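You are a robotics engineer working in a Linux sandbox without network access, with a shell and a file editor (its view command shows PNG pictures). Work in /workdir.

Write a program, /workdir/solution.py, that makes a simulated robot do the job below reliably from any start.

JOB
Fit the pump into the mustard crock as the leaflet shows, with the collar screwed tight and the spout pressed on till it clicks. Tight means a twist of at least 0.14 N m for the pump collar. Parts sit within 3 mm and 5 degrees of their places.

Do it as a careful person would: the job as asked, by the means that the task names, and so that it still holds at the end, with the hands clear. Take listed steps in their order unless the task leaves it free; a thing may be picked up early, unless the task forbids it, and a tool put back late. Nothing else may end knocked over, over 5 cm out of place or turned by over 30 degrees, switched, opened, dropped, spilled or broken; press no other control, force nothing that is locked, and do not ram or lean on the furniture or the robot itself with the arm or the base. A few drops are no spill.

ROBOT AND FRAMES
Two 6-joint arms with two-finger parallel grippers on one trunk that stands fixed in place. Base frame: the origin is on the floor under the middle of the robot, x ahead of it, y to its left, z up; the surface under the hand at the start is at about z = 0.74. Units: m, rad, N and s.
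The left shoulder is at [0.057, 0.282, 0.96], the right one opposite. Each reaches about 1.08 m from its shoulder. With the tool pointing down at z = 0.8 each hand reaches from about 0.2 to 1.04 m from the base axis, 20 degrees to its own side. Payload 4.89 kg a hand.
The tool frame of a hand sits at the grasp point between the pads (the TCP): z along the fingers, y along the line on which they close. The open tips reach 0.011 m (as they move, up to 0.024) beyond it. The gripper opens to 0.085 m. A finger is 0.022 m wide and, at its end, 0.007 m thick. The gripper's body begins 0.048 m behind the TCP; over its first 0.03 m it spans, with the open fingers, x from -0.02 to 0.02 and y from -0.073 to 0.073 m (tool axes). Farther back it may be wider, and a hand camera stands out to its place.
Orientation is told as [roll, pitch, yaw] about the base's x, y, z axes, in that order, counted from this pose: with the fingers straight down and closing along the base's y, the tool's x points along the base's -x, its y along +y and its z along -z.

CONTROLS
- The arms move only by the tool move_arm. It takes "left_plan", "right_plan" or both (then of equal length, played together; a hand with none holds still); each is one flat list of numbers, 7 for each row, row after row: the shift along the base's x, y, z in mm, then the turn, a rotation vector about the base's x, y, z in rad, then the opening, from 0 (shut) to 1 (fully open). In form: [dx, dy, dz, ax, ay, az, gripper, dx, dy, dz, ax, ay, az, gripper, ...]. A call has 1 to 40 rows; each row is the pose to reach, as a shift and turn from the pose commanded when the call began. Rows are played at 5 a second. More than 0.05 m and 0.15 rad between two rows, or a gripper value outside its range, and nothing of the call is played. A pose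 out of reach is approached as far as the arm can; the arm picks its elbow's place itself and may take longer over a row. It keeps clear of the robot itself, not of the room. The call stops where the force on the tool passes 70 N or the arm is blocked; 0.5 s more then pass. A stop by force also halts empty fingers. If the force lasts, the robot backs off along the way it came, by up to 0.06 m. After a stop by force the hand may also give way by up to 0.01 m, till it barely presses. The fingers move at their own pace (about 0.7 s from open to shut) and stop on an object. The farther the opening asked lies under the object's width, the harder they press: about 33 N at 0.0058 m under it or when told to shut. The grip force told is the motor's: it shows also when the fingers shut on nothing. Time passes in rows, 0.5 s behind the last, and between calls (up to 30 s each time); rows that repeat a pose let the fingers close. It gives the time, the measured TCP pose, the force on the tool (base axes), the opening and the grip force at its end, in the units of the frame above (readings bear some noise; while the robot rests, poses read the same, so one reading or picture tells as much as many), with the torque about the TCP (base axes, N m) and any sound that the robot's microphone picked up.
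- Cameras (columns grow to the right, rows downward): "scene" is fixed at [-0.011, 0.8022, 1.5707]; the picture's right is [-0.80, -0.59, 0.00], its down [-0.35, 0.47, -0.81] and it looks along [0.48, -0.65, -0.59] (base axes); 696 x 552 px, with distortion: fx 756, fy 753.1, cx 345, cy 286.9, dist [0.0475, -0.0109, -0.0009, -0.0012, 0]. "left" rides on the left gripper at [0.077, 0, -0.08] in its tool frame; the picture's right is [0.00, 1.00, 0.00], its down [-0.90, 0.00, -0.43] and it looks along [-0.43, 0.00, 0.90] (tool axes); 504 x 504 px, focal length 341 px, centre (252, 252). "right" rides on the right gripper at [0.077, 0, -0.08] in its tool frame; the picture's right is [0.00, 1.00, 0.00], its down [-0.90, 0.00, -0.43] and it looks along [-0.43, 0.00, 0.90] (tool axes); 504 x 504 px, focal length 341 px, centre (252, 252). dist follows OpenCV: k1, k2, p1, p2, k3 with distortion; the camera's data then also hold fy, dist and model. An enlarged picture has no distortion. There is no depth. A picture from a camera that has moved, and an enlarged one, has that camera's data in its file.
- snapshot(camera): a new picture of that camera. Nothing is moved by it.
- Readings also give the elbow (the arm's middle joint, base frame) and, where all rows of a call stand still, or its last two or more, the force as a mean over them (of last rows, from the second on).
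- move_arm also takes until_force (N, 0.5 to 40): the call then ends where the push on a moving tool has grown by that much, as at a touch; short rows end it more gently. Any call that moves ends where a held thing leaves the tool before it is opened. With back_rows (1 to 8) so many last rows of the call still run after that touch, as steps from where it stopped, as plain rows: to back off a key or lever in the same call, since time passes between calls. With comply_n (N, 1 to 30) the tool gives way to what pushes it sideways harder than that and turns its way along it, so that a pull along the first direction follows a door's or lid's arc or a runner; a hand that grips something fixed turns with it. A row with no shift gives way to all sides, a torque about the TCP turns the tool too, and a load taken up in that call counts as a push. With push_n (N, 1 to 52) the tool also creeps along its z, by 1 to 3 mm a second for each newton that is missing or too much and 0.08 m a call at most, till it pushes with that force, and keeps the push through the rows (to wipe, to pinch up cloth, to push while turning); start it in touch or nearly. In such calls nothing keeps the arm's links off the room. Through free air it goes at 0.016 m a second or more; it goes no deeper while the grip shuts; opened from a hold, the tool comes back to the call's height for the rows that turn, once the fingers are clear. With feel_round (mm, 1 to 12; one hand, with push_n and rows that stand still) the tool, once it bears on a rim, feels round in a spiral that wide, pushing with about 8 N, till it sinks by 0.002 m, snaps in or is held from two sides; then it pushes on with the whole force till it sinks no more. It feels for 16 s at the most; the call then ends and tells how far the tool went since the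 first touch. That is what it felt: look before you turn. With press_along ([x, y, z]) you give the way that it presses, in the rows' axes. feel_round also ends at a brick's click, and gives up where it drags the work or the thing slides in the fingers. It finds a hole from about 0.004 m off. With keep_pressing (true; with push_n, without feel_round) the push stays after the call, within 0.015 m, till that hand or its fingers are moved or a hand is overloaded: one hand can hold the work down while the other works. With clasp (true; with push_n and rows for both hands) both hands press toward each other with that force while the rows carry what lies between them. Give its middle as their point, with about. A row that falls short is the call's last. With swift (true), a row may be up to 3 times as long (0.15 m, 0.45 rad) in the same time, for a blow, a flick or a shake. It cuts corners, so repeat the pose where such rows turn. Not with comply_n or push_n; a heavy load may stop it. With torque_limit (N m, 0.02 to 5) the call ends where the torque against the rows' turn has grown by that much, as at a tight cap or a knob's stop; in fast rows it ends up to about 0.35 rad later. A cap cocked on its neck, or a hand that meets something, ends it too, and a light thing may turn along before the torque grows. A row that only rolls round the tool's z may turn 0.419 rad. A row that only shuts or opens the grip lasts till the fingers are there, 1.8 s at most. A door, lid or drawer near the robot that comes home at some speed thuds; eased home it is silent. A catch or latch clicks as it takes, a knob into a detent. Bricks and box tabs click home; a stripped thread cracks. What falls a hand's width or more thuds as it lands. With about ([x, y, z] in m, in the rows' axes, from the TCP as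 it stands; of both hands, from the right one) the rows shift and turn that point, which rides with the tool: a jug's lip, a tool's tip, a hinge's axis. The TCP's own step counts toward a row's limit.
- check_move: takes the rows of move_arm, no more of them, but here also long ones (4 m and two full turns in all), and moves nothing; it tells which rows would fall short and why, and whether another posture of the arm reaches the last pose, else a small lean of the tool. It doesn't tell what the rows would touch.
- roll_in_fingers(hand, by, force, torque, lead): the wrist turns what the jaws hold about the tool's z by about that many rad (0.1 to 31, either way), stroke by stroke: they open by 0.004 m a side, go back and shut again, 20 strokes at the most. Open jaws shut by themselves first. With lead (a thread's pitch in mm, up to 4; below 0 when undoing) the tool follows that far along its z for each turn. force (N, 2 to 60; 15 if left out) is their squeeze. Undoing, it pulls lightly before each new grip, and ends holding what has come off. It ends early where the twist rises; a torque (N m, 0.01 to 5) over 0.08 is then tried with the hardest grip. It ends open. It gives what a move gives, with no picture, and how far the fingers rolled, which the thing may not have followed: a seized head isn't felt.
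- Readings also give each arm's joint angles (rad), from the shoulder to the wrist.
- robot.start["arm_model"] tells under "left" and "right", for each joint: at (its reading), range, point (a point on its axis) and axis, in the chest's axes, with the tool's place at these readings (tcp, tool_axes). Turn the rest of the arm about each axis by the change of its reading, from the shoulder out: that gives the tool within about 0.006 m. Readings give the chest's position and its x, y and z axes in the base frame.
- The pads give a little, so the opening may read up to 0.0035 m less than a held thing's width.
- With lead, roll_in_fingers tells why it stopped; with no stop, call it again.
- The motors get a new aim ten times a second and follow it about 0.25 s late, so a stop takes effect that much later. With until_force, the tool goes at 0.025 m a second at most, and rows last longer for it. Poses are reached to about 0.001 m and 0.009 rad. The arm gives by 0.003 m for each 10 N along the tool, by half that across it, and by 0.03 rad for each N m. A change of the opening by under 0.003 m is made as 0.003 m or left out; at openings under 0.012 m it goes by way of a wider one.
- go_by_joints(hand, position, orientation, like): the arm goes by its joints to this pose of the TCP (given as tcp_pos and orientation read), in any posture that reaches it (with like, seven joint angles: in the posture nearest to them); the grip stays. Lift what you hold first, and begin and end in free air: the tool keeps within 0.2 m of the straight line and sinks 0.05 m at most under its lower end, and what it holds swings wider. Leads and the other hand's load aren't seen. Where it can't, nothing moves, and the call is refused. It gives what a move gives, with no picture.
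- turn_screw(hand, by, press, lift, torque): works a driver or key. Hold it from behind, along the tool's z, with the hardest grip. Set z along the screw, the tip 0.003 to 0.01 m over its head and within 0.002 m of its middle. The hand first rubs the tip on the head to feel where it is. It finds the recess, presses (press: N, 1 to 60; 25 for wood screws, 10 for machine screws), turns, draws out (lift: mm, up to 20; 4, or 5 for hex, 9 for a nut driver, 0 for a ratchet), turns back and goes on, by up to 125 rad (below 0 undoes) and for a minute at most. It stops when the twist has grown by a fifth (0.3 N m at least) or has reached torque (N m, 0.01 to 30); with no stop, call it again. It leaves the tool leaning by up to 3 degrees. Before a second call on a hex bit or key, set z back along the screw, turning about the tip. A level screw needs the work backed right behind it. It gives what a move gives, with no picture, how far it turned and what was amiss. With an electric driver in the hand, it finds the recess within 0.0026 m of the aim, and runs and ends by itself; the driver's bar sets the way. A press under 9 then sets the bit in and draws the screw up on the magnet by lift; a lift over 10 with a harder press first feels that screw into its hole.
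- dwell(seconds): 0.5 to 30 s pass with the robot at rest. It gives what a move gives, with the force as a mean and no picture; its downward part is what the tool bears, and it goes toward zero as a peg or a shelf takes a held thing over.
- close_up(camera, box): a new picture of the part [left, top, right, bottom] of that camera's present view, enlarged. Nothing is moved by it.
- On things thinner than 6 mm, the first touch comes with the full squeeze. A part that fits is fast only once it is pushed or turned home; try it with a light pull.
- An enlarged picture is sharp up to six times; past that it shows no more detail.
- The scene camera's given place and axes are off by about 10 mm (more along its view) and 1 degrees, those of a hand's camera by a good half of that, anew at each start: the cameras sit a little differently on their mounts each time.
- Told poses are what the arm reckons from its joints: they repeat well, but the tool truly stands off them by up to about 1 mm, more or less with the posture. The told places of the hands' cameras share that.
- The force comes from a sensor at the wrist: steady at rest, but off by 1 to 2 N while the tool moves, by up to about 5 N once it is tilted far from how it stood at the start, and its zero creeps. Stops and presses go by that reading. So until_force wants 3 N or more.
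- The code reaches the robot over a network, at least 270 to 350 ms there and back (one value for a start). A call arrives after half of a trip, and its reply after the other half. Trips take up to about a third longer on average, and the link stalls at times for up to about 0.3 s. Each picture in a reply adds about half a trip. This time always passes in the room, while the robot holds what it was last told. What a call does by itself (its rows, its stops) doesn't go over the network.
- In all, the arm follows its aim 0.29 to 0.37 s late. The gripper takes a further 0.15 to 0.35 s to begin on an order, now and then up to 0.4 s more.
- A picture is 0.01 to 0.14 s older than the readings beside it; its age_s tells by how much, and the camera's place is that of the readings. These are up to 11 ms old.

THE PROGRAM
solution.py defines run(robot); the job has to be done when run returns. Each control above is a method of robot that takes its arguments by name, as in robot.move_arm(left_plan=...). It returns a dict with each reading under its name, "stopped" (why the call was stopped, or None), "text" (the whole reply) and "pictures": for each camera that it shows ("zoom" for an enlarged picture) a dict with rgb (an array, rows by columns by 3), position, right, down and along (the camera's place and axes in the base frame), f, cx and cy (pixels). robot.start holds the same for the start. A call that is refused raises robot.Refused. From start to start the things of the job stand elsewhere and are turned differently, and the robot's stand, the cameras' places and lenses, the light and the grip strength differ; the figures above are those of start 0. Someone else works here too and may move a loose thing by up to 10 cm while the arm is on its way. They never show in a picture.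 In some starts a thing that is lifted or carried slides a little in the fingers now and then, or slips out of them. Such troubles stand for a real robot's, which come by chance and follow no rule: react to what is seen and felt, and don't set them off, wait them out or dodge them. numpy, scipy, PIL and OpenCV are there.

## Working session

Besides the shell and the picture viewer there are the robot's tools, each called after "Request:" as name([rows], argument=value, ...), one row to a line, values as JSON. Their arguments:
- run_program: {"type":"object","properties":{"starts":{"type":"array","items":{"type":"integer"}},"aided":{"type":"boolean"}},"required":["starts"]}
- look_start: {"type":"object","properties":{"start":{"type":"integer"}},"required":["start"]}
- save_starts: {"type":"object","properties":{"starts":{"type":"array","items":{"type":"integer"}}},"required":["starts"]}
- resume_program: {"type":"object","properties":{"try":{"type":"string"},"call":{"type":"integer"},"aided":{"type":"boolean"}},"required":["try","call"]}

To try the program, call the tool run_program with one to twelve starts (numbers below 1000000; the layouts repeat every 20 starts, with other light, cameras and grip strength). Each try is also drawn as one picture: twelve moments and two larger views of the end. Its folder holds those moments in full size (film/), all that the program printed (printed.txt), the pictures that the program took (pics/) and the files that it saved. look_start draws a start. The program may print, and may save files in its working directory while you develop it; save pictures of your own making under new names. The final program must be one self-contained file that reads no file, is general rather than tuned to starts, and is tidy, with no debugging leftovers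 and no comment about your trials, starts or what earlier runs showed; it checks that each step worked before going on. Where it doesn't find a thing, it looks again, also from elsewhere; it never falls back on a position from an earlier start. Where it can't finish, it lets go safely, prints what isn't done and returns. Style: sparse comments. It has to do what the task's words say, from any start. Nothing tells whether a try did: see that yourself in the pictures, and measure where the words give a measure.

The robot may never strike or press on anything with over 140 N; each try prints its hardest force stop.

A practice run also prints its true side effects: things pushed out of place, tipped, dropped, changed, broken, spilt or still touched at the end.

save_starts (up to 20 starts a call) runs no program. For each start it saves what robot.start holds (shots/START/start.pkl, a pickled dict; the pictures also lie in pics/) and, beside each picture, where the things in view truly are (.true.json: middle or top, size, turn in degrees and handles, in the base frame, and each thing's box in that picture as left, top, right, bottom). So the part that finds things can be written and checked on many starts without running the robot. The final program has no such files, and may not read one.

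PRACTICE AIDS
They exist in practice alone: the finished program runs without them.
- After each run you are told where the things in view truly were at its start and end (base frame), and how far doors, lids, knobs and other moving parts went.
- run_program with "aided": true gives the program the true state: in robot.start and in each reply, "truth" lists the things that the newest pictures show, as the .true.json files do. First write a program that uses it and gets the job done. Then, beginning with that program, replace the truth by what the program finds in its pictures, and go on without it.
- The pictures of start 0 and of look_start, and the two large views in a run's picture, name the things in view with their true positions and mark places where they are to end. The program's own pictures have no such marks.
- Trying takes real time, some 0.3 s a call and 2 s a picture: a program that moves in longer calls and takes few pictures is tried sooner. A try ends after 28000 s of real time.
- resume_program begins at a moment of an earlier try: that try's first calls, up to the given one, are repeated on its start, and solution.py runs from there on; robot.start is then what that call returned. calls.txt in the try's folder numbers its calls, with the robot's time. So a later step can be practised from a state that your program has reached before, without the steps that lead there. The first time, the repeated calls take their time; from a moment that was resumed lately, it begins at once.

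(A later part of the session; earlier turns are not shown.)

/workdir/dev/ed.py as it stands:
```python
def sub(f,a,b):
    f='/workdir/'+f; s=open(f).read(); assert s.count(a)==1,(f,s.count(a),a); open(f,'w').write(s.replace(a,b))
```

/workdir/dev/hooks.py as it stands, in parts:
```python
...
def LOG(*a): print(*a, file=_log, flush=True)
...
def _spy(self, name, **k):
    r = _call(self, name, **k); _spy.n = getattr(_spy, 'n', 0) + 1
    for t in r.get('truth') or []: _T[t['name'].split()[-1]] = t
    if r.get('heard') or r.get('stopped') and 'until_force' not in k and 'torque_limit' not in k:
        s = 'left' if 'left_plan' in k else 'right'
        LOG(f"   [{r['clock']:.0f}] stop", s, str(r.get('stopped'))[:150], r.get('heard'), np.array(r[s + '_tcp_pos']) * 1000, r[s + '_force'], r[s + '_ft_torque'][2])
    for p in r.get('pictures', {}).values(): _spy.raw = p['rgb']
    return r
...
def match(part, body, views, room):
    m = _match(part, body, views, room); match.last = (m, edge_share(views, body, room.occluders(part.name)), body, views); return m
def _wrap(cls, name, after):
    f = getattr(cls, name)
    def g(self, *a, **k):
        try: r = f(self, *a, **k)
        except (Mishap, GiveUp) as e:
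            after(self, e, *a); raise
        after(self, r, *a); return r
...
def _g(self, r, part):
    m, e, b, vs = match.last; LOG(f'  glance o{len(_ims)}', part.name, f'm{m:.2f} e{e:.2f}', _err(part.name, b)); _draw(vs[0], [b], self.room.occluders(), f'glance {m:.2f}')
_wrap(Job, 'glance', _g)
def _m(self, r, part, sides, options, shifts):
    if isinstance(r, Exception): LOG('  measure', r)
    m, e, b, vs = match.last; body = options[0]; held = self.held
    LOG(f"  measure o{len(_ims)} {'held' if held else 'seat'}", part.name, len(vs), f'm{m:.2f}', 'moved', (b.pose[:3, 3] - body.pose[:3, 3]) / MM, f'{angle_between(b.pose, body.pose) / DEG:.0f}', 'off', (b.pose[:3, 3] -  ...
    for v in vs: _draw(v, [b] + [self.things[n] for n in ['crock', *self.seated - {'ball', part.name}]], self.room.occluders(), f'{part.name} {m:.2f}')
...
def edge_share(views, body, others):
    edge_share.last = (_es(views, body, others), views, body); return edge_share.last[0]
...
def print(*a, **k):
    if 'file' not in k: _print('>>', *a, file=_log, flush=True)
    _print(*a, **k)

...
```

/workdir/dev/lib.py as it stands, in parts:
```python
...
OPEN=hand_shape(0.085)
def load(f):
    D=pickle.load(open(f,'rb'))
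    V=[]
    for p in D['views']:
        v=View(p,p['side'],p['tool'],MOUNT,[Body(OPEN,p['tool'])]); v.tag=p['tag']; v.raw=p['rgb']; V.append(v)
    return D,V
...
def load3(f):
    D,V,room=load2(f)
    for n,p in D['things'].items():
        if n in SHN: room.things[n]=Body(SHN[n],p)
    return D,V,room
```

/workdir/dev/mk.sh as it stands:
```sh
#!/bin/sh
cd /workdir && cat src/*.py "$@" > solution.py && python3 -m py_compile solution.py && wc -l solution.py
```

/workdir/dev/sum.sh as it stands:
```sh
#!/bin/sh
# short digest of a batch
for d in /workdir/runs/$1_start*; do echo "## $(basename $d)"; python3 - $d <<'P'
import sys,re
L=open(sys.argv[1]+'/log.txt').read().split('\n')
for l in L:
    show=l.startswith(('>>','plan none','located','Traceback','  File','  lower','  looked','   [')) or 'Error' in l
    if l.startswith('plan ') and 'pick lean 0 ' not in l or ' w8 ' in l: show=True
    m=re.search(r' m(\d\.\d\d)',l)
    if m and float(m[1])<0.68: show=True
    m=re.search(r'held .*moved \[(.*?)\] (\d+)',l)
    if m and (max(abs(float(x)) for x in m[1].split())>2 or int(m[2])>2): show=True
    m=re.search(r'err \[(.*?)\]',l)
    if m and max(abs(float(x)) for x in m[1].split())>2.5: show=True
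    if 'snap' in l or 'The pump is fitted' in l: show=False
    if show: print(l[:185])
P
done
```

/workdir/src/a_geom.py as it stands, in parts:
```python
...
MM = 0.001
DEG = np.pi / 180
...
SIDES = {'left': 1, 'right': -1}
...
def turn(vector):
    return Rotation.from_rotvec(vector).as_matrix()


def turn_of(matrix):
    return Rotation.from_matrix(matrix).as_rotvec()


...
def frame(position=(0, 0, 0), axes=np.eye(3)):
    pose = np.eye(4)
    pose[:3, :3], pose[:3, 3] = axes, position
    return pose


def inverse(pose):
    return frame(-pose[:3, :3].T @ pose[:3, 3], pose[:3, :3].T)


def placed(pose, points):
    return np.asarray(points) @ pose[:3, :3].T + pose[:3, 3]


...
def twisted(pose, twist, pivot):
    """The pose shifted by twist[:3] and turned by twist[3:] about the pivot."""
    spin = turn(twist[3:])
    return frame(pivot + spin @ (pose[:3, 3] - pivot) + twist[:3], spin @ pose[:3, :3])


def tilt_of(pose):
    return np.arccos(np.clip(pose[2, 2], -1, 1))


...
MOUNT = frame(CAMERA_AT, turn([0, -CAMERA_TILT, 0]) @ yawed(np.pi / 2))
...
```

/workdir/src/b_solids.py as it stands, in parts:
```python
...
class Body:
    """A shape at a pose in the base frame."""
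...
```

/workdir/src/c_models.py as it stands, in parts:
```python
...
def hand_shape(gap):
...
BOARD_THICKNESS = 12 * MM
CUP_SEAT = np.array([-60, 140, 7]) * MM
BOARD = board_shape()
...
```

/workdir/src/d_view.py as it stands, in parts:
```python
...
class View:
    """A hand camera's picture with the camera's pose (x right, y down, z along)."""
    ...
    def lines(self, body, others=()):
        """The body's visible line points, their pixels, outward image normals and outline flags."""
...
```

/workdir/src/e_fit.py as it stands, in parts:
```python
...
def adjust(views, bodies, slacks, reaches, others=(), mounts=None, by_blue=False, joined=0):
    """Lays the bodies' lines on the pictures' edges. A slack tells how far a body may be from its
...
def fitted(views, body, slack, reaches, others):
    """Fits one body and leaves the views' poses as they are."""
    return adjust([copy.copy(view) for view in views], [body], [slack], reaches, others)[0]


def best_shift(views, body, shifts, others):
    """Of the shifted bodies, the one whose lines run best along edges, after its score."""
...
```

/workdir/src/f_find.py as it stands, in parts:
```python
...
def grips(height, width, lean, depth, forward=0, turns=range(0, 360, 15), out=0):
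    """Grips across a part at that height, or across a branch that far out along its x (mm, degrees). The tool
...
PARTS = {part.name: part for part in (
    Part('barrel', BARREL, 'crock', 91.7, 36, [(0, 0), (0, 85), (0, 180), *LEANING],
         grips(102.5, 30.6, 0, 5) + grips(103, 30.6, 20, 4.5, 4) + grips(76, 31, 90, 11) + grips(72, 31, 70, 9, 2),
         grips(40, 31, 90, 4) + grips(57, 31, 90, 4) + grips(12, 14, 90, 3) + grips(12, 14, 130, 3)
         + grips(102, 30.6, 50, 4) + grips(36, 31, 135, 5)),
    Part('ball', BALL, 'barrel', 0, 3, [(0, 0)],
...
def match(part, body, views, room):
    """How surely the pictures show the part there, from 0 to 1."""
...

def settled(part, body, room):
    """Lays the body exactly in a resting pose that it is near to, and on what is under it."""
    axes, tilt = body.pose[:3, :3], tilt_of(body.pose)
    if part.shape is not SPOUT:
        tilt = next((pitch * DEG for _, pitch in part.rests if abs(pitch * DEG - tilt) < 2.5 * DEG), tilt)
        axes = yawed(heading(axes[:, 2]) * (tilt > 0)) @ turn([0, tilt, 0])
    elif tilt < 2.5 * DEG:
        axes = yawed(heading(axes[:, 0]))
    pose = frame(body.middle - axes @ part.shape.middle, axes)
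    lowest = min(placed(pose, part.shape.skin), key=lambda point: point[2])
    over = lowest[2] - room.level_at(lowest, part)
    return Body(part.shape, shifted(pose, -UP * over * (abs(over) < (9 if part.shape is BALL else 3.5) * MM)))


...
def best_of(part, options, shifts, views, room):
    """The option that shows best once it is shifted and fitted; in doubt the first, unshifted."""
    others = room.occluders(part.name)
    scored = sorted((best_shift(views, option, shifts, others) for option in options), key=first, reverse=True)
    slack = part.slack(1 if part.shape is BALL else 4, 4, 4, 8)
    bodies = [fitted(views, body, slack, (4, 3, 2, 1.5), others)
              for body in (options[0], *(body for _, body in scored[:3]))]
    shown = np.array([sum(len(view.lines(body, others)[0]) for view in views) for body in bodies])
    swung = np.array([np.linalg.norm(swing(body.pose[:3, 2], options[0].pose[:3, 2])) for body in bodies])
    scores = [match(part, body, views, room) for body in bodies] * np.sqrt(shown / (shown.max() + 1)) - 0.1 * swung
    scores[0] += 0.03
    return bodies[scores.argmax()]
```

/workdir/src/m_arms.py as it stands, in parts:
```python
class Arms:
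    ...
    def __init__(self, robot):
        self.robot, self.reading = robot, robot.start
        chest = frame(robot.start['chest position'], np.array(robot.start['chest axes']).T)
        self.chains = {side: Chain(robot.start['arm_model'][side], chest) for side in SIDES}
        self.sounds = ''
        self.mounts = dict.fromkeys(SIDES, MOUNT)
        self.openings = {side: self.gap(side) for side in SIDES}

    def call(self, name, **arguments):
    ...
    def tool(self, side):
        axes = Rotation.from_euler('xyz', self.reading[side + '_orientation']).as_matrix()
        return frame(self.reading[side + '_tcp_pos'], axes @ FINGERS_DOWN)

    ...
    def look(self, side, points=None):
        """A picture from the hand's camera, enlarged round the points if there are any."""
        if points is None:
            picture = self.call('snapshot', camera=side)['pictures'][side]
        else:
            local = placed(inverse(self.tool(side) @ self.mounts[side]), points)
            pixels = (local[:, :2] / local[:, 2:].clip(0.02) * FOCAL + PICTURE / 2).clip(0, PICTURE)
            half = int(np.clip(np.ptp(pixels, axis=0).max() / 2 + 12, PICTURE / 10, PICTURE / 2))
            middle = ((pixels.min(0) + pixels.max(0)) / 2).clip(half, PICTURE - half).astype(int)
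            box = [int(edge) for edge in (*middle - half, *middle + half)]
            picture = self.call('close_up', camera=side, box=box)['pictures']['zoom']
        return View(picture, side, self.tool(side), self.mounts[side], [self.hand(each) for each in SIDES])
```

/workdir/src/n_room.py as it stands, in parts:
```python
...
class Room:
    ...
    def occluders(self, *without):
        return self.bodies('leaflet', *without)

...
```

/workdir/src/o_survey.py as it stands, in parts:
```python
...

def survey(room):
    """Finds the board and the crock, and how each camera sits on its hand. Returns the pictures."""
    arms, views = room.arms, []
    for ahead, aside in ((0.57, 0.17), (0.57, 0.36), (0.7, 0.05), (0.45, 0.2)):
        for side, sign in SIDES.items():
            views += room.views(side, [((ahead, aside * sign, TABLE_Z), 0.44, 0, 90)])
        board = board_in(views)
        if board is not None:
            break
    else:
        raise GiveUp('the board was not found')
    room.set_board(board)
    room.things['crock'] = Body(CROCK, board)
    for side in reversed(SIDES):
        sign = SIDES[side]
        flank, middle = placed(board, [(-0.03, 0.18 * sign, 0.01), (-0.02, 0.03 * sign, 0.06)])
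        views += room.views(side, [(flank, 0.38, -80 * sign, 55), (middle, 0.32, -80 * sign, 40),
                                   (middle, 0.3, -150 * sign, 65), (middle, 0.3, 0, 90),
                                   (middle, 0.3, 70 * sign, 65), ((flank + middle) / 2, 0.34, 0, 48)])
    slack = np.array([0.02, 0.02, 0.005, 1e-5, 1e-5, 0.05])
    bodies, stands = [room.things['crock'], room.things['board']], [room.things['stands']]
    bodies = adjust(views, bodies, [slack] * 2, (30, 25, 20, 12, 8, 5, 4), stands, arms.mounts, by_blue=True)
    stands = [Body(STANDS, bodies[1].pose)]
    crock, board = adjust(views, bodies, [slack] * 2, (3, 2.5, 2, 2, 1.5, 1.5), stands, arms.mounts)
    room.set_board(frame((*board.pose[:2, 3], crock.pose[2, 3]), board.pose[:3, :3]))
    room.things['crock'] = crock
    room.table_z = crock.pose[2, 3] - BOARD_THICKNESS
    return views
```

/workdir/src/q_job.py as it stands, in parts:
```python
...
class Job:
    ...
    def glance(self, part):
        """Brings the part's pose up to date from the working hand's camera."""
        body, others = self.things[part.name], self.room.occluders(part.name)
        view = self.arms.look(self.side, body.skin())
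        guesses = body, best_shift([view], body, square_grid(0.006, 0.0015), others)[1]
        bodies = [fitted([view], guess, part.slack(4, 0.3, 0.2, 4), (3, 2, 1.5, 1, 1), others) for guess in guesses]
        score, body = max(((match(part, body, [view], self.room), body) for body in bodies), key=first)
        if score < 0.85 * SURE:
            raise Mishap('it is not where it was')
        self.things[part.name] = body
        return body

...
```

```bash
cd /workdir; cat dev/ov.py; grep -n "barrel" runs/027_start431/log.txt | grep "measure\|glance" | cut -c1-200; python3 dev/ov.py 027_start431 2 3 4 5 26 27 28 29
```

```text
import cv2,numpy as np,sys,glob
d=sorted(glob.glob('/workdir/runs/'+sys.argv[1]+('' if 'start' in sys.argv[1] else '_*')))[0]
ids=[]
for a in sys.argv[2:]:
    ids+=list(range(int(a.split('-')[0]),int(a.split('-')[1])+1)) if '-' in a else [int(a)]
ims=[cv2.imread(f'{d}/o{i:03d}.jpg') for i in ids]; ims=[i for i in ims if i is not None]
nc=min(len(ims),5 if len(ims)>8 else 4); S=min(504,1500//nc); nr=(len(ims)+nc-1)//nc
W=np.zeros((nr*S,nc*S,3),np.uint8)
for k,i in enumerate(ims): W[k//nc*S:k//nc*S+S,k%nc*S:k%nc*S+S]=cv2.resize(i,(S,S),interpolation=cv2.INTER_AREA)
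cv2.imwrite('/tmp/a.png',W)
8:  glance o0 barrel m0.72 e0.79 err [-0.4  0.6  1.9] tilt 0.1/0
9:  glance o1 barrel m0.74 e0.77 err [-0.6  0.7  2.2] tilt 0.2/0
11:  measure o2 held barrel 2 m0.81 moved [-0.5 -1.3 -0.1] 1 off [-0.3 -0.8 45.4] err [ 0.3 -0.3  1.9] tilt 0.6/1 | guide [0.5 0.1 1.5]  e0.81
12:  measure o4 held barrel 2 m0.54 moved [-14.9   0.1 -15. ] 13 off [-15.5  -0.5  -8.5] err [ -2.5  -0.4 -14.4] tilt 13.2/0 | guide [0.9 0.1 1.5]  e0.77
14:  measure o6 seat barrel 2 m0.17 moved [-0.9 -3.5 -6.8] 3 off [-0.5 -3.5 -6.8] err [ -54.3 -260.1   17.9] tilt 2.5/0 | guide [0.5 0.7 1.5]  e0.70
20:  glance o8 barrel m0.73 e0.78 err [-0.7  0.7  1.6] tilt 0.3/0
21:  glance o9 barrel m0.75 e0.77 err [-0.7  1.   2. ] tilt 0.2/0
23:  measure o10 held barrel 2 m0.83 moved [ 0.3 -0.3 -0.5] 0 off [ 0.8  0.5 44.3] err [0.  0.1 1.7] tilt 0.1/0 | guide [ 0.3 -0.2  1.5]  e0.80
24:  measure o12 held barrel 2 m0.53 moved [-15.1   1.2 -15.3] 14 off [-15.3   1.   -8.5] err [ -2.2   0.5 -15.5] tilt 13.5/0 | guide [0.8 0.3 1.5]  e0.72
26:  measure o14 seat barrel 2 m0.18 moved [-1.7 -6.3 -7. ] 4 off [-1.1 -5.8 -7. ] err [ -54.4 -263.1   17.6] tilt 3.7/0 | guide [0.4 0.5 1.5]  e0.69
32:  glance o16 barrel m0.72 e0.78 err [-0.9  0.1  1.6] tilt 0.3/0
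33:  glance o17 barrel m0.75 e0.77 err [-1.2 -0.1  2.1] tilt 0.3/0
35:  measure o18 held barrel 2 m0.81 moved [ 0.6 -0.5  1.1] 0 off [-0.1  0.1 46.4] err [-0.3 -0.2  1.8] tilt 0.1/0 | guide [ 0.1 -0.2  1.5]  e0.79
36:  measure o20 held barrel 2 m0.54 moved [-14.9   1.  -15.3] 14 off [-15.4   0.7  -8.3] err [ -2.3   0.2 -15.4] tilt 13.5/0 | guide [0.7 0.  1.5]  e0.75
38:  measure o22 seat barrel 2 m0.24 moved [ -1.9 -18.4  -7.9] 11 off [ -1.4 -18.6  -7.9] err [ -53.7 -269.    15.9] tilt 10.9/0 | guide [0.4 0.8 1.5]  e0.69
44:  glance o24 barrel m0.72 e0.77 err [-1.   1.5  1.9] tilt 0.1/0
45:  glance o25 barrel m0.74 e0.75 err [-0.9  0.7  2.1] tilt 0.1/0
47:  measure o26 held barrel 2 m0.79 moved [ 1.9 -1.6 -0.5] 1 off [ 1.6 -1.  44.3] err [-0.5  0.   1.8] tilt 0.9/1 | guide [0.4 0.3 1.5]  e0.81
48:  measure o28 held barrel 2 m0.81 moved [-0.1 -0.4  0. ] 0 off [ 0.6 -0.1  7.2] err [-0.2 -0.6  1.7] tilt 0.3/0 | guide [ 0.4 -0.6  1.5]  e0.80
49:  measure o30 seat barrel 2 m0.78 moved [1.7 2.3 0.1] 1 off [1.3 1.5 0.1] err [0.5 0.6 1.8] tilt 1.0/0 | guide [0.8 0.  1.5]  e0.71
```

View /tmp/a.png

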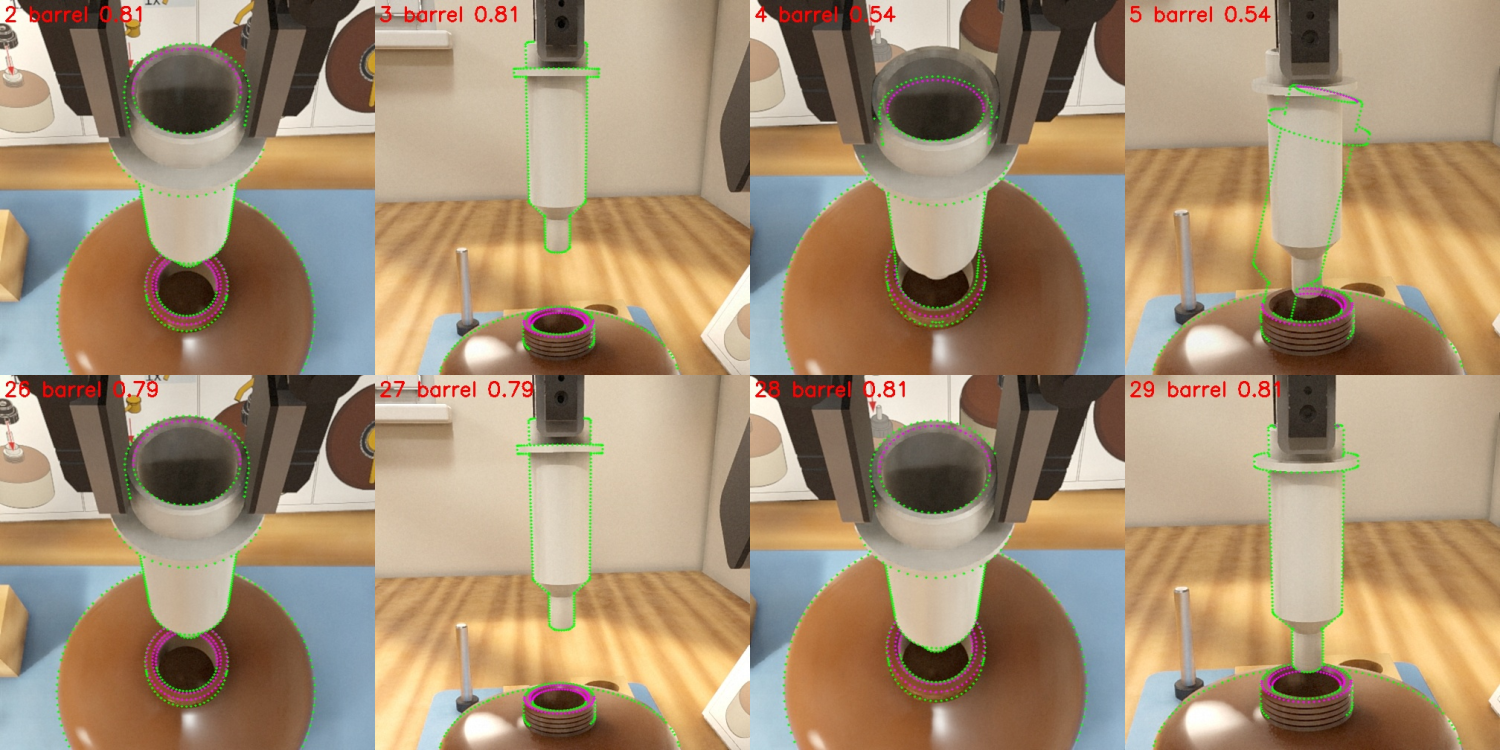

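```bash
cd /workdir; ls runs/027_start431/pics | sed -n 1,60p | tr '\n' ' '; f=$(ls runs/027_start431/pics/*zoom*.json | head -1); cat $f; sed -n 55,85p runs/027_start431/calls.txt
```

```text
000_left.json 000_left.png 000_right.json 000_right.png 000_scene.json 000_scene.png 005_left.json 005_left.png 012_right.json 012_right.png 015_right.json 015_right.png 019_right.json 019_right.png 023_right.json 023_right.png 027_right.json 027_right.png 030_right.json 030_right.png 034_right.json 034_right.png 040_left.json 040_left.png 043_left.json 043_left.png 047_left.json 047_left.png 051_left.json 051_left.png 054_left.json 054_left.png 058_left.json 058_left.png 066_zoom.json 066_zoom.png 069_zoom.json 069_zoom.png 078_zoom.json 078_zoom.png 079_zoom.json 079_zoom.png 082_zoom.json 082_zoom.png 083_zoom.json 083_zoom.png 097_left.json 097_left.png 103_right.json 103_right.png 107_right.json 107_right.png 115_zoom.json 115_zoom.png 116_zoom.json 116_zoom.png 122_left.json 122_left.png 125_left.json 125_left.png {"position": [0.5688, 0.1931, 1.0133], "right": [-0.0081, 1.0, 0.0034], "down": [0.9042, 0.0058, 0.4271], "along": [0.4271, 0.0066, -0.9042], "f": 1482.0, "cx": 252.0, "cy": 308.5, "age_s": 0.021}55 92.0 s move_arm
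56 95.0 s move_arm
57 95.3 s close_up
58 97.7 s move_arm
59 100.1 s move_arm
60 100.4 s check_move
61 106.3 s move_arm
62 106.6 s check_move
63 110.4 s move_arm
64 110.7 s close_up
65 111.1 s close_up
66 115.0 s move_arm
67 115.3 s close_up
68 115.7 s close_up
69 118.1 s move_arm
70 118.4 s check_move
71 122.2 s move_arm
72 128.8 s move_arm
73 132.1 s move_arm
74 134.1 s move_arm
75 135.6 s move_arm
76 137.2 s move_arm
77 137.8 s check_move
78 141.2 s move_arm
79 141.5 s snapshot
80 141.9 s check_move
81 145.3 s move_arm
82 145.6 s check_move
83 148.7 s move_arm
84 149.0 s snapshot
85 149.5 s check_move
```

```bash
cd /workdir; cat > dev/pic.py <<'E'
exec(open('/workdir/dev/lib.py').read())
import json
def pic(run,n,side,mounts):
    f=glob.glob(f'/workdir/runs/{run}/pics/{n:03d}_*.json')[0]; j=json.load(open(f)); rgb=cv2.imread(f[:-4]+'png')[:,:,::-1].copy()
    ax=turn(turn_of(np.array([j['right'],j['down'],j['along']]).T)); tool=frame(j['position'],ax)@inverse(MOUNT)
    v=View(dict(rgb=rgb,f=j['f'],cx=j['cx'],cy=j['cy']),side,tool,mounts[side],[]); v.raw=rgb; return v
E
cat > /tmp/t.py <<'E'
exec(open('/workdir/dev/pic.py').read())
D,_,room=load3('/workdir/runs/027_start431/find06.pkl')
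room.things.pop('barrel',None)
for ids in ((78,79),(82,83)):
    V=[pic('027_start431',ids[0],'left',D['mounts']),pic('027_start431',ids[1],'right',D['mounts'])]
    hands=[Body(hand_shape(0.029),V[0].tool),Body(OPEN,V[1].tool)]
    for v in V: v.hands=hands
    part=PARTS['barrel']; tool=V[0].tool; g=part.grips[0]
    pose=frame((tool@g.pose)[:3,3])
    pitches = sorted(range(-90, 91, 5), key=abs)
    slides = np.array([(x, 0, z) for x in range(-12, 13, 2) for z in range(-20, 21, 2)]) * MM @ tool[:3, :3].T
    options = [Body(part.shape, twisted(pose, np.r_[0, 0, 0, tool[:3, 1] * pitch * DEG],placed(pose, g.contact))) for pitch in pitches]
    others = room.occluders(part.name)
    scored = sorted((best_shift(V, option, slides, others) for option in options), key=first, reverse=True)
    slack = part.slack(4, 4, 4, 8)
    for s,b in [(0,options[0])]+scored[:5]:
        f=fitted(V,b,slack,(4,3,2,1.5),others)
        print(f'{s:.3f}',(b.middle-options[0].middle)/MM,tilt_of(b.pose)/DEG,(f.middle-options[0].middle)/MM,f'{tilt_of(f.pose)/DEG:.1f}',f'm {match(part,f,V,room):.2f} e {edge_share(V,f,others):.2f}',[len(v.lines(f,others)[0]) for v in V])
    print()
E
OMP_NUM_THREADS=1 python3 /tmp/t.py
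```

```text
0.000 [0. 0. 0.] 0.0 [-0.39 -0.8   1.03] 0.6 m 0.53 e 0.41 [176, 197]
0.276 [0. 0. 0.] 0.0 [-0.39 -0.8   1.03] 0.6 m 0.53 e 0.41 [176, 197]
0.184 [48.15 -0.14 48.45] 79.99976502770237 [48.2   0.28 48.08] 79.5 m 0.44 e 0.34 [77, 144]
0.169 [46.7  -0.15 54.69] 84.999743400667 [46.88 -3.   54.  ] 84.1 m 0.45 e 0.35 [78, 125]
0.155 [47.23 -0.13 44.28] 74.99978512609933 [48.25 -0.3  44.11] 76.6 m 0.51 e 0.42 [77, 149]
0.155 [-1.74  0.    0.2 ] 4.999987773655801 [-0.93 -0.71 -0.01] 1.0 m 0.54 e 0.43 [173, 205]

0.000 [0. 0. 0.] 0.0 [-1.09 -1.2   1.53] 0.5 m 0.43 e 0.31 [176, 211]
0.303 [0. 0. 0.] 0.0 [-1.09 -1.2   1.53] 0.5 m 0.43 e 0.31 [176, 211]
0.174 [48.65 -0.34 50.68] 84.99810098136417 [48.74 -2.58 50.28] 84.3 m 0.40 e 0.28 [84, 112]
0.162 [ 0.24 -0.03  4.16] 4.999909515713601 [-1.39 -1.12  2.32] 0.6 m 0.46 e 0.34 [175, 211]
0.160 [48.1  -0.31 46.45] 79.99826103505418 [48.17 -2.14 46.62] 80.2 m 0.47 e 0.36 [78, 119]
0.157 [ -4.55   0.1  -16.29] 14.999727159336576 [ -3.74  -0.42 -15.98] 13.3 m 0.52 e 0.43 [212, 261]
```

```bash
cd /workdir; python3 dev/ov.py 027_start411 8 9 10 11 32 33; ls runs/027_start411/pics | grep zoom.png | head -20 | tr '\n' ' '; grep -h " ball " runs/027_start*/log.txt | grep "glance\|measure" | awk '{for(i=1;i<=NF;i++) if($i ~ /^m0/) printf "%s ", $i} END {print ""}'
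```

```text
066_zoom.png 069_zoom.png 080_zoom.png 081_zoom.png 084_zoom.png 085_zoom.png 092_zoom.png 093_zoom.png 104_zoom.png 107_zoom.png 116_zoom.png 117_zoom.png 151_zoom.png 168_zoom.png 171_zoom.png 174_zoom.png 178_zoom.png 184_zoom.png 188_zoom.png 197_zoom.png m0.70 m0.74 m0.79 m0.82 m0.71 m0.73 m0.78 m0.75 m0.71 m0.88 m0.86 m0.88 m0.69 m0.71 m0.79 m0.77 m0.72 m0.78 m0.86 m0.87 m0.69 m0.78 m0.83 m0.81 m0.72 m0.73 m0.68 m0.72 m0.63 m0.53 m0.53 m0.62 m0.53 m0.52 m0.61 m0.53 m0.53 m0.63 m0.51 m0.53 m0.60 m0.53 m0.55 m0.55 m0.66 m0.72 m0.79 m0.76 m0.64 m0.71 m0.67 m0.67 m0.70 m0.70 m0.68 m0.71 m0.67 m0.70 m0.76 m0.68 
```

View /tmp/a.png

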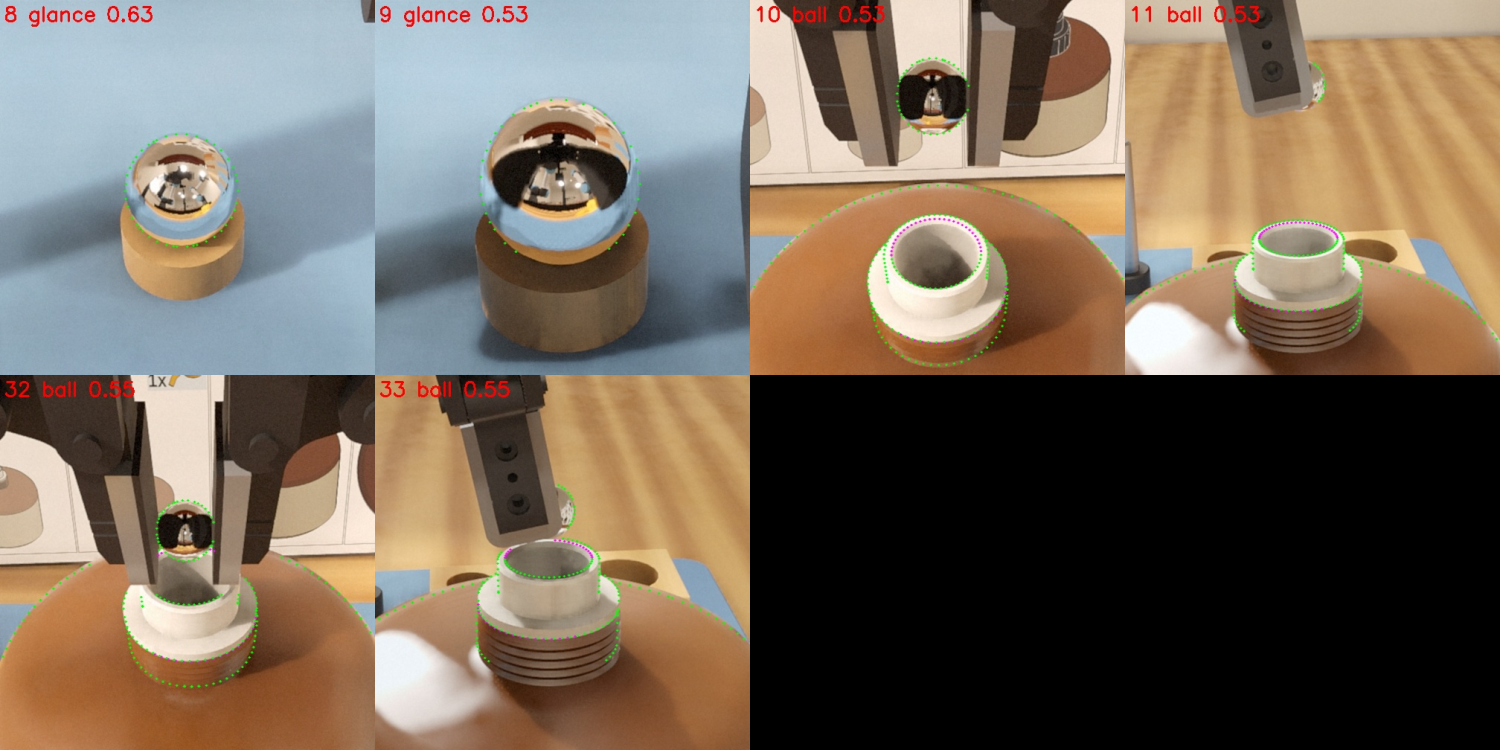

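```bash
cd /workdir; cat > /tmp/t.py <<'E'
exec(open('/workdir/dev/lib.py').read())
import re
rows=[]
for d in sorted(glob.glob('/workdir/runs/02[3-7]_start*')):
    out=[]
    for side in SIDES:
        vals=[]
        for f in sorted(glob.glob(d+f'/pics/0[0-5]?_{side}.png'))[1:]:
            im=cv2.GaussianBlur(cv2.imread(f)[:,:,::-1].astype(np.float32),(0,0),1); r,g,b=cv2.split(im)
            m=((b-r)/(b+r+20)/0.3+0.5)>0.65
            m=cv2.erode(m.astype(np.uint8),np.ones((5,5)))>0
            if m.sum()>3000: vals.append(np.median(np.log(im[m]+4),0))
        v=np.array(vals); v=v-v[:,2:]
        out+= [*np.median(v,0)[:2], v[:,0].std()]
    L=open(d+'/log.txt').read()
    ms=re.findall(r'(?:glance o\d+ ball|held ball \d) m(\S+)',L)[:4]
    print(d[-12:],np.array(out),ms)
E
OMP_NUM_THREADS=1 python3 /tmp/t.py
```

```text
023_start200 [-0.5  -0.19  0.02 -0.42 -0.16  0.02] ['0.70', '0.71', '0.67', '0.71']
023_start202 [-0.41 -0.16  0.02 -0.35 -0.14  0.01] ['0.70', '0.73', '0.70', '0.70']
023_start206 [-0.39 -0.14  0.01 -0.54 -0.21  0.02] ['0.66', '0.74', '0.70', '0.72']
023_start207 [-0.41 -0.15  0.02 -0.42 -0.16  0.01] ['0.72', '0.67', '0.63', '0.70']
023_start208 [-0.46 -0.18  0.02 -0.44 -0.17  0.01] ['0.67', '0.71', '0.70', '0.72']
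023_start210 [-0.29 -0.12  0.01 -0.33 -0.12  0.01] ['0.70', '0.71', '0.68', '0.70']
023_start212 [-0.53 -0.23  0.02 -0.56 -0.25  0.02] ['0.72', '0.73', '0.66', '0.71']
023_start213 [-0.4  -0.17  0.01 -0.47 -0.18  0.02] ['0.71', '0.73', '0.69', '0.72']
023_start214 [-0.53 -0.23  0.01 -0.44 -0.17  0.02] ['0.70', '0.74', '0.66', '0.72']
023_start215 [-0.38 -0.15  0.01 -0.32 -0.15  0.01] ['0.71', '0.73', '0.69', '0.71']
023_start217 [-0.42 -0.15  0.02 -0.53 -0.2   0.03] ['0.67', '0.70', '0.66', '0.70']
023_start219 [-0.45 -0.15  0.02 -0.41 -0.15  0.02] ['0.70', '0.71', '0.68', '0.71']
024_start300 [-0.43 -0.18  0.03 -0.45 -0.2   0.02] []
024_start303 [-0.54 -0.2   0.03 -0.47 -0.18  0.01] []
024_start304 [-0.48 -0.18  0.02 -0.44 -0.18  0.02] ['0.75', '0.88', '0.59', '0.86']
024_start308 [-0.4  -0.15  0.01 -0.47 -0.18  0.02] ['0.76', '0.72', '0.81', '0.87']
024_start309 [-0.41 -0.15  0.01 -0.5  -0.19  0.02] ['0.80', '0.83', '0.60', '0.73']
024_start313 [-0.41 -0.15  0.02 -0.37 -0.12  0.02] []
024_start315 [-0.46 -0.18  0.02 -0.43 -0.18  0.01] ['0.76', '0.83', '0.63', '0.61']
024_start318 [-0.42 -0.15  0.01 -0.44 -0.16  0.01] ['0.77', '0.85', '0.56', '0.66']
025_start320 [-0.55 -0.23  0.02 -0.5  -0.22  0.02] ['0.77', '0.86', '0.67', '0.62']
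025_start323 [-0.52 -0.21  0.01 -0.45 -0.17  0.01] ['0.77', '0.86', '0.59', '0.69']
025_start324 [-0.43 -0.17  0.01 -0.42 -0.16  0.02] ['0.79', '0.86', '0.39', '0.80']
025_start328 [-0.35 -0.12  0.04 -0.46 -0.18  0.02] ['0.77', '0.85', '0.83', '0.84']
026_start300 [-0.43 -0.18  0.02 -0.45 -0.2   0.02] ['0.69', '0.67', '0.73', '0.72']
026_start313 [-0.41 -0.15  0.02 -0.37 -0.12  0.02] ['0.66', '0.65', '0.70', '0.73']
026_start342 [-0.5  -0.21  0.02 -0.45 -0.18  0.01] ['0.76', '0.85', '0.89', '0.89']
026_start345 [-0.45 -0.17  0.03 -0.45 -0.17  0.02] ['0.70', '0.72', '0.75', '0.78']
026_start346 [-0.53 -0.21  0.01 -0.55 -0.22  0.02] ['0.74', '0.74', '0.79', '0.80']
026_start352 [-0.42 -0.15  0.02 -0.51 -0.21  0.03] ['0.75', '0.78', '0.89', '0.89']
026_start354 [-0.35 -0.15  0.01 -0.34 -0.13  0.01] ['0.62', '0.68', '0.68', '0.72']
026_start357 [-0.39 -0.14  0.03 -0.45 -0.17  0.03] ['0.63', '0.64', '0.66', '0.62']
027_start400 [-0.44 -0.15  0.01 -0.55 -0.2   0.01] ['0.70', '0.74', '0.79', '0.82']
027_start401 [-0.48 -0.19  0.02 -0.46 -0.17  0.03] ['0.71', '0.73', '0.78', '0.75']
027_start402 [-0.63 -0.26  0.02 -0.48 -0.23  0.02] ['0.71', '0.88', '0.86', '0.88']
027_start403 [-0.44 -0.2   0.02 -0.46 -0.21  0.01] ['0.69', '0.71', '0.79', '0.77']
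027_start404 [-0.38 -0.11  0.01 -0.42 -0.12  0.01] ['0.72', '0.78', '0.86', '0.87']
027_start405 [-0.46 -0.18  0.02 -0.47 -0.19  0.01] ['0.69', '0.78', '0.83', '0.81']
027_start409 [-0.6  -0.26  0.02 -0.41 -0.18  0.02] ['0.72', '0.73', '0.68', '0.72']
027_start411 [-0.3  -0.11  0.02 -0.38 -0.15  0.01] ['0.63', '0.53', '0.53', '0.62']
027_start417 [-0.45 -0.19  0.02 -0.49 -0.19  0.02] ['0.66', '0.72', '0.79', '0.76']
027_start429 [-0.36 -0.1   0.02 -0.38 -0.13  0.02] ['0.64', '0.71', '0.67', '0.67']
027_start431 [-0.39 -0.15  0.03 -0.37 -0.15  0.02] ['0.70', '0.70', '0.68', '0.71']
027_start437 [-0.5  -0.19  0.02 -0.52 -0.2   0.02] ['0.67', '0.70', '0.76', '0.68']
```

```bash
cd /workdir; cat > /tmp/e1.py <<'E'
exec(open('/workdir/dev/ed.py').read())
sub('src/o_survey.py',"""def survey(room):""","""def colour_gains(views):
    \"\"\"The gains that even out a camera's colour cast, told by the board's blue. They are applied to the views.\"\"\"
    blue = np.concatenate([[BOARD_COLOUR], *(view.rgb[view.blue() > 0.65][::9] for view in views)])
    gains = BOARD_COLOUR / np.median(blue, 0)
    gains /= gains.mean()
    for view in views:
        view.rgb *= gains
        view.layers.clear()
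    return gains


def survey(room):""")
sub('src/o_survey.py',"""((flank + middle) / 2, 0.34, 0, 48)])
""","""((flank + middle) / 2, 0.34, 0, 48)])
        arms.gains[side] = colour_gains([view for view in views if view.side == side])
""")
sub('src/c_models.py',"""CUP_SEAT =""","""BOARD_COLOUR = np.array([0.61, 0.825, 1.0])
CUP_SEAT =""")
sub('src/m_arms.py',"""        self.mounts = dict.fromkeys(SIDES, MOUNT)
""","""        self.mounts = dict.fromkeys(SIDES, MOUNT)
        self.gains = dict.fromkeys(SIDES, 1.0)
""")
sub('src/m_arms.py',"""        return View(picture, side""","""        picture = {**picture, 'rgb': picture['rgb'] * self.gains[side]}
        return View(picture, side""")
sub('src/f_find.py',"""def settled(part""","""def tried(part, guess, slack, reaches, views, room):
    \"\"\"The guess as it is fitted to the pictures, after its score.\"\"\"
    views = [copy.copy(view) for view in views]
    body = adjust(views, [guess], [slack], reaches, room.occluders(part.name))[0]
    return match(part, body, views, room), body


def settled(part""")
sub('src/f_find.py',"""    bodies = [fitted(views, body, slack, (4, 3, 2, 1.5), others)
              for body in (options[0], *(body for _, body in scored[:3]))]
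""","""    scores, bodies = zip(*(tried(part, guess, slack, (4, 3, 2, 1.5, 1.5), views, room)
                           for guess in (options[0], *(body for _, body in scored[:3]))))
""")
sub('src/f_find.py',"""    scores = [match(part, body, views, room) for body in bodies] * np.sqrt(shown""","""    scores = scores * np.sqrt(shown""")
sub('src/q_job.py',"""        bodies = [fitted([view], guess, part.slack(4, 0.3, 0.2, 4), (3, 2, 1.5, 1, 1), others) for guess in guesses]
        score, body = max(((match(part, body, [view], self.room), body) for body in bodies), key=first)
""","""        score, body = max((tried(part, guess, part.slack(4, 0.3, 0.2, 4), (3, 2, 1.5, 1, 1), [view], self.room)
                           for guess in guesses), key=first)
""")
E
python3 /tmp/e1.py; cat dev/tf.py; cat dev/tf3.py; sed -i 's/f=fitted(V,b,slack,(4,3,2,1.5),others)/m,f=tried(part,b,slack,(4,3,2,1.5,1.5),V,room)/; s/{match(part,f,V,room):.2f}/{m:.2f}/' /tmp/t.py
```

```text
exec(open('/workdir/dev/lib.py').read())
ims=[]; LOGS=[]
_m=match
def match(part,body,views,room):
    m=_m(part,body,views,room); LOGS.append((m,body,m,m)); return m
for f in SETS[int(sys.argv[1])::2]:
    D,V,room=load2(f); o=f.split('/')[-2][9:]
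    for n in ('barrel','spout','collar','plunger','ball'):
        p=PARTS[n]
        t0=time.time(); LOGS.clear(); b=find(p,V,room); t=[t for k,t in D['truth'].items() if n in k][0]
        if b is None: o+=f' | {n} NONE {[round(l[0],2) for l in LOGS]}'; continue
        room.things[n]=b; m=max(l[0] for l in LOGS)
        if n in sys.argv[2:]: ims+=[draw(v,[b],room.occluders(n),size=240,crop=b.shape.radius*1.2,gamma=0.7) for v in sorted([v for v in V if v.inside(v.project(b.middle),10)],key=lambda v:v.pixel_size(b.middle))[:4]]
        tb=truebody(t); e=(b.pose[:3,3]-tb.pose[:3,3])/MM
        wrong=[l[0] for l in LOGS if np.linalg.norm(l[1].middle-b.middle)>0.03]
        o+=f" | {n[:3]} {m:.2f}/{max(wrong,default=0):.2f} "+(f"{np.linalg.norm(e):.1f}" if not t['tilt'] else f"LY t{tilt_of(b.pose)/DEG:.0f}/{t['tilt']}")+(f" y{wrapped(heading(b.pose[:3,0])-heading(tb.pose[:3,0]))/DEG:.1f}" if n=='spout' and not t['tilt'] else '')+f" {time.time()-t0:.0f}s"
    print(o,flush=True)
if ims: sheet(ims,8,'/tmp/a%s.png'%sys.argv[1])
exec(open('/workdir/dev/lib.py').read())
CEN={'barrel': (0, 0, .0535), 'ball': (0, 0, .008), 'plunger': (0, 0, .046), 'collar': (0, 0, .0175), 'spout': (.0235, 0, .015)}
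LOGS=[];_m=match
def match(part,body,views,room):
    m=_m(part,body,views,room); LOGS.append((m,body)); return m
for f in sys.argv[1:]:
    D,V,room=load3(f); n=D['part']; Z='Z' if V[0].f>400 else ''; room.things.pop(n,None); LOGS.clear(); t0=time.time()
    b=find(PARTS[n],V,room); t=D['truth'][n]
    print(f[9:-4],n,len(V),Z,np.array(t['centre']),t['tilt'],'->',None if b is None else f"{(placed(b.pose,CEN[n])-t['centre'])/MM} {tilt_of(b.pose)/DEG:.0f}",np.array(sorted(l[0] for l in LOGS)[::-1][:4]),f'{time.time()-t0:.0f}s',flush=True)
```

```bash
cd /workdir; sed -i "s/^    D,V,room=load2(f); o=f.split('\/')\[-2\]\[9:\]/&; [colour_gains([v for v in V if v.side==s]) for s in SIDES]/" dev/tf.py; (OMP_NUM_THREADS=1 python3 dev/tf.py 0 > /tmp/0.txt 2>&1 &  OMP_NUM_THREADS=1 python3 dev/tf.py 1 > /tmp/1.txt 2>&1; wait); cat /tmp/0.txt /tmp/1.txt
```

```text
1 | bar 0.83/0.50 1.1 6s | spo 0.87/0.00 1.0 y0.1 2s | col 0.87/0.00 0.9 1s | plu 0.78/0.49 LY t94/94 6s | bal 0.73/0.63 0.8 1s
10 | bar 0.90/0.00 0.9 3s | spo 0.88/0.00 1.0 y0.4 2s | col 0.88/0.00 1.0 1s | plu 0.93/0.72 0.9 11s | bal 0.78/0.00 0.7 1s
13 | bar 0.86/0.46 1.1 4s | spo 0.87/0.00 1.0 y-0.3 2s | col 0.89/0.00 0.5 1s | plu 0.89/0.63 1.2 12s | bal 0.76/0.50 1.1 1s
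15 | bar 0.83/0.00 0.4 3s | spo 0.86/0.00 1.6 y0.1 3s | col 0.85/0.00 1.3 1s | plu 0.89/0.54 0.5 7s | bal 0.74/0.55 0.9 1s
18 | bar 0.90/0.44 0.4 3s | spo 0.89/0.00 0.4 y-0.3 3s | col 0.87/0.00 0.9 2s | plu 0.89/0.60 0.1 7s | bal 0.77/0.00 1.0 0s
5 | bar 0.86/0.44 1.2 5s | spo 0.88/0.00 1.0 y0.0 2s | col 0.86/0.00 0.7 1s | plu 0.71/0.45 LY t94/94 6s | bal 0.76/0.00 1.1 1s
3 | bar 0.87/0.49 0.7 3s | spo 0.85/0.00 0.8 y-0.3 2s | col 0.92/0.00 0.4 1s | plu 0.88/0.67 0.9 12s | bal 0.79/0.00 0.9 1s
11 | bar 0.91/0.00 1.1 3s | spo 0.91/0.71 LY t86/86 2s | col 0.87/0.00 0.5 1s | plu 0.91/0.49 0.9 6s | bal 0.81/0.00 0.7 1s
14 | bar 0.91/0.00 0.6 3s | spo 0.85/0.00 0.7 y-0.0 2s | col 0.87/0.00 0.8 1s | plu 0.91/0.72 0.3 11s | bal 0.73/0.00 0.9 1s
17 | bar 0.89/0.00 1.1 3s | spo 0.85/0.65 LY t87/86 2s | col 0.89/0.00 1.4 1s | plu 0.89/0.67 1.1 12s | bal 0.77/0.00 1.5 1s
2 | bar 0.89/0.52 0.7 6s | spo 0.89/0.00 0.8 y0.1 2s | col 0.88/0.00 1.0 1s | plu 0.93/0.61 0.9 11s | bal 0.82/0.65 0.7 1s
7 | bar 0.90/0.00 1.7 2s | spo 0.86/0.00 1.2 y-0.2 2s | col 0.87/0.00 1.0 1s | plu 0.81/0.52 LY t94/94 6s | bal 0.89/0.00 1.3 0s
```

```bash
cd /workdir; sed -i "s/str(r.get('stopped'))\[:150\]/str(r.get('stopped'))[:70]/" dev/hooks.py; sed -i "s/if l.startswith('plan ') and 'pick lean 0 ' not in l or ' w8 ' in l: show=True/if l.startswith('plan ') and not re.search('pick lean (0|4|5|6|11) ',l) or ' w8 ' in l: show=True/; s/if 'snap' in l or/if 'confirm' in l or 'looked again None' in l or 'snap' in l or/" dev/sum.sh; python3 - <<'E'
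exec(open('/workdir/dev/ed.py').read())
sub('dev/hooks.py',"""def _m(self, r, part, sides, options, shifts):""","""def _m(self, r, part, sides, options, shifts):
    if match.last[2].shape is not part.shape: return LOG('  measure', r)""")
sub('dev/hooks.py',"""    m, e, b, vs = match.last; LOG(f'  glance o""","""    m, e, b, vs = max(match.two[-2:], key=first); LOG(f'  glance o""")
sub('dev/hooks.py',"""body, views); return m
""","""body, views); match.two = getattr(match, 'two', [])[-1:] + [match.last]; return m
""")
E
dev/mk.sh dev/hooks.py
```

```text
1798 solution.py
```

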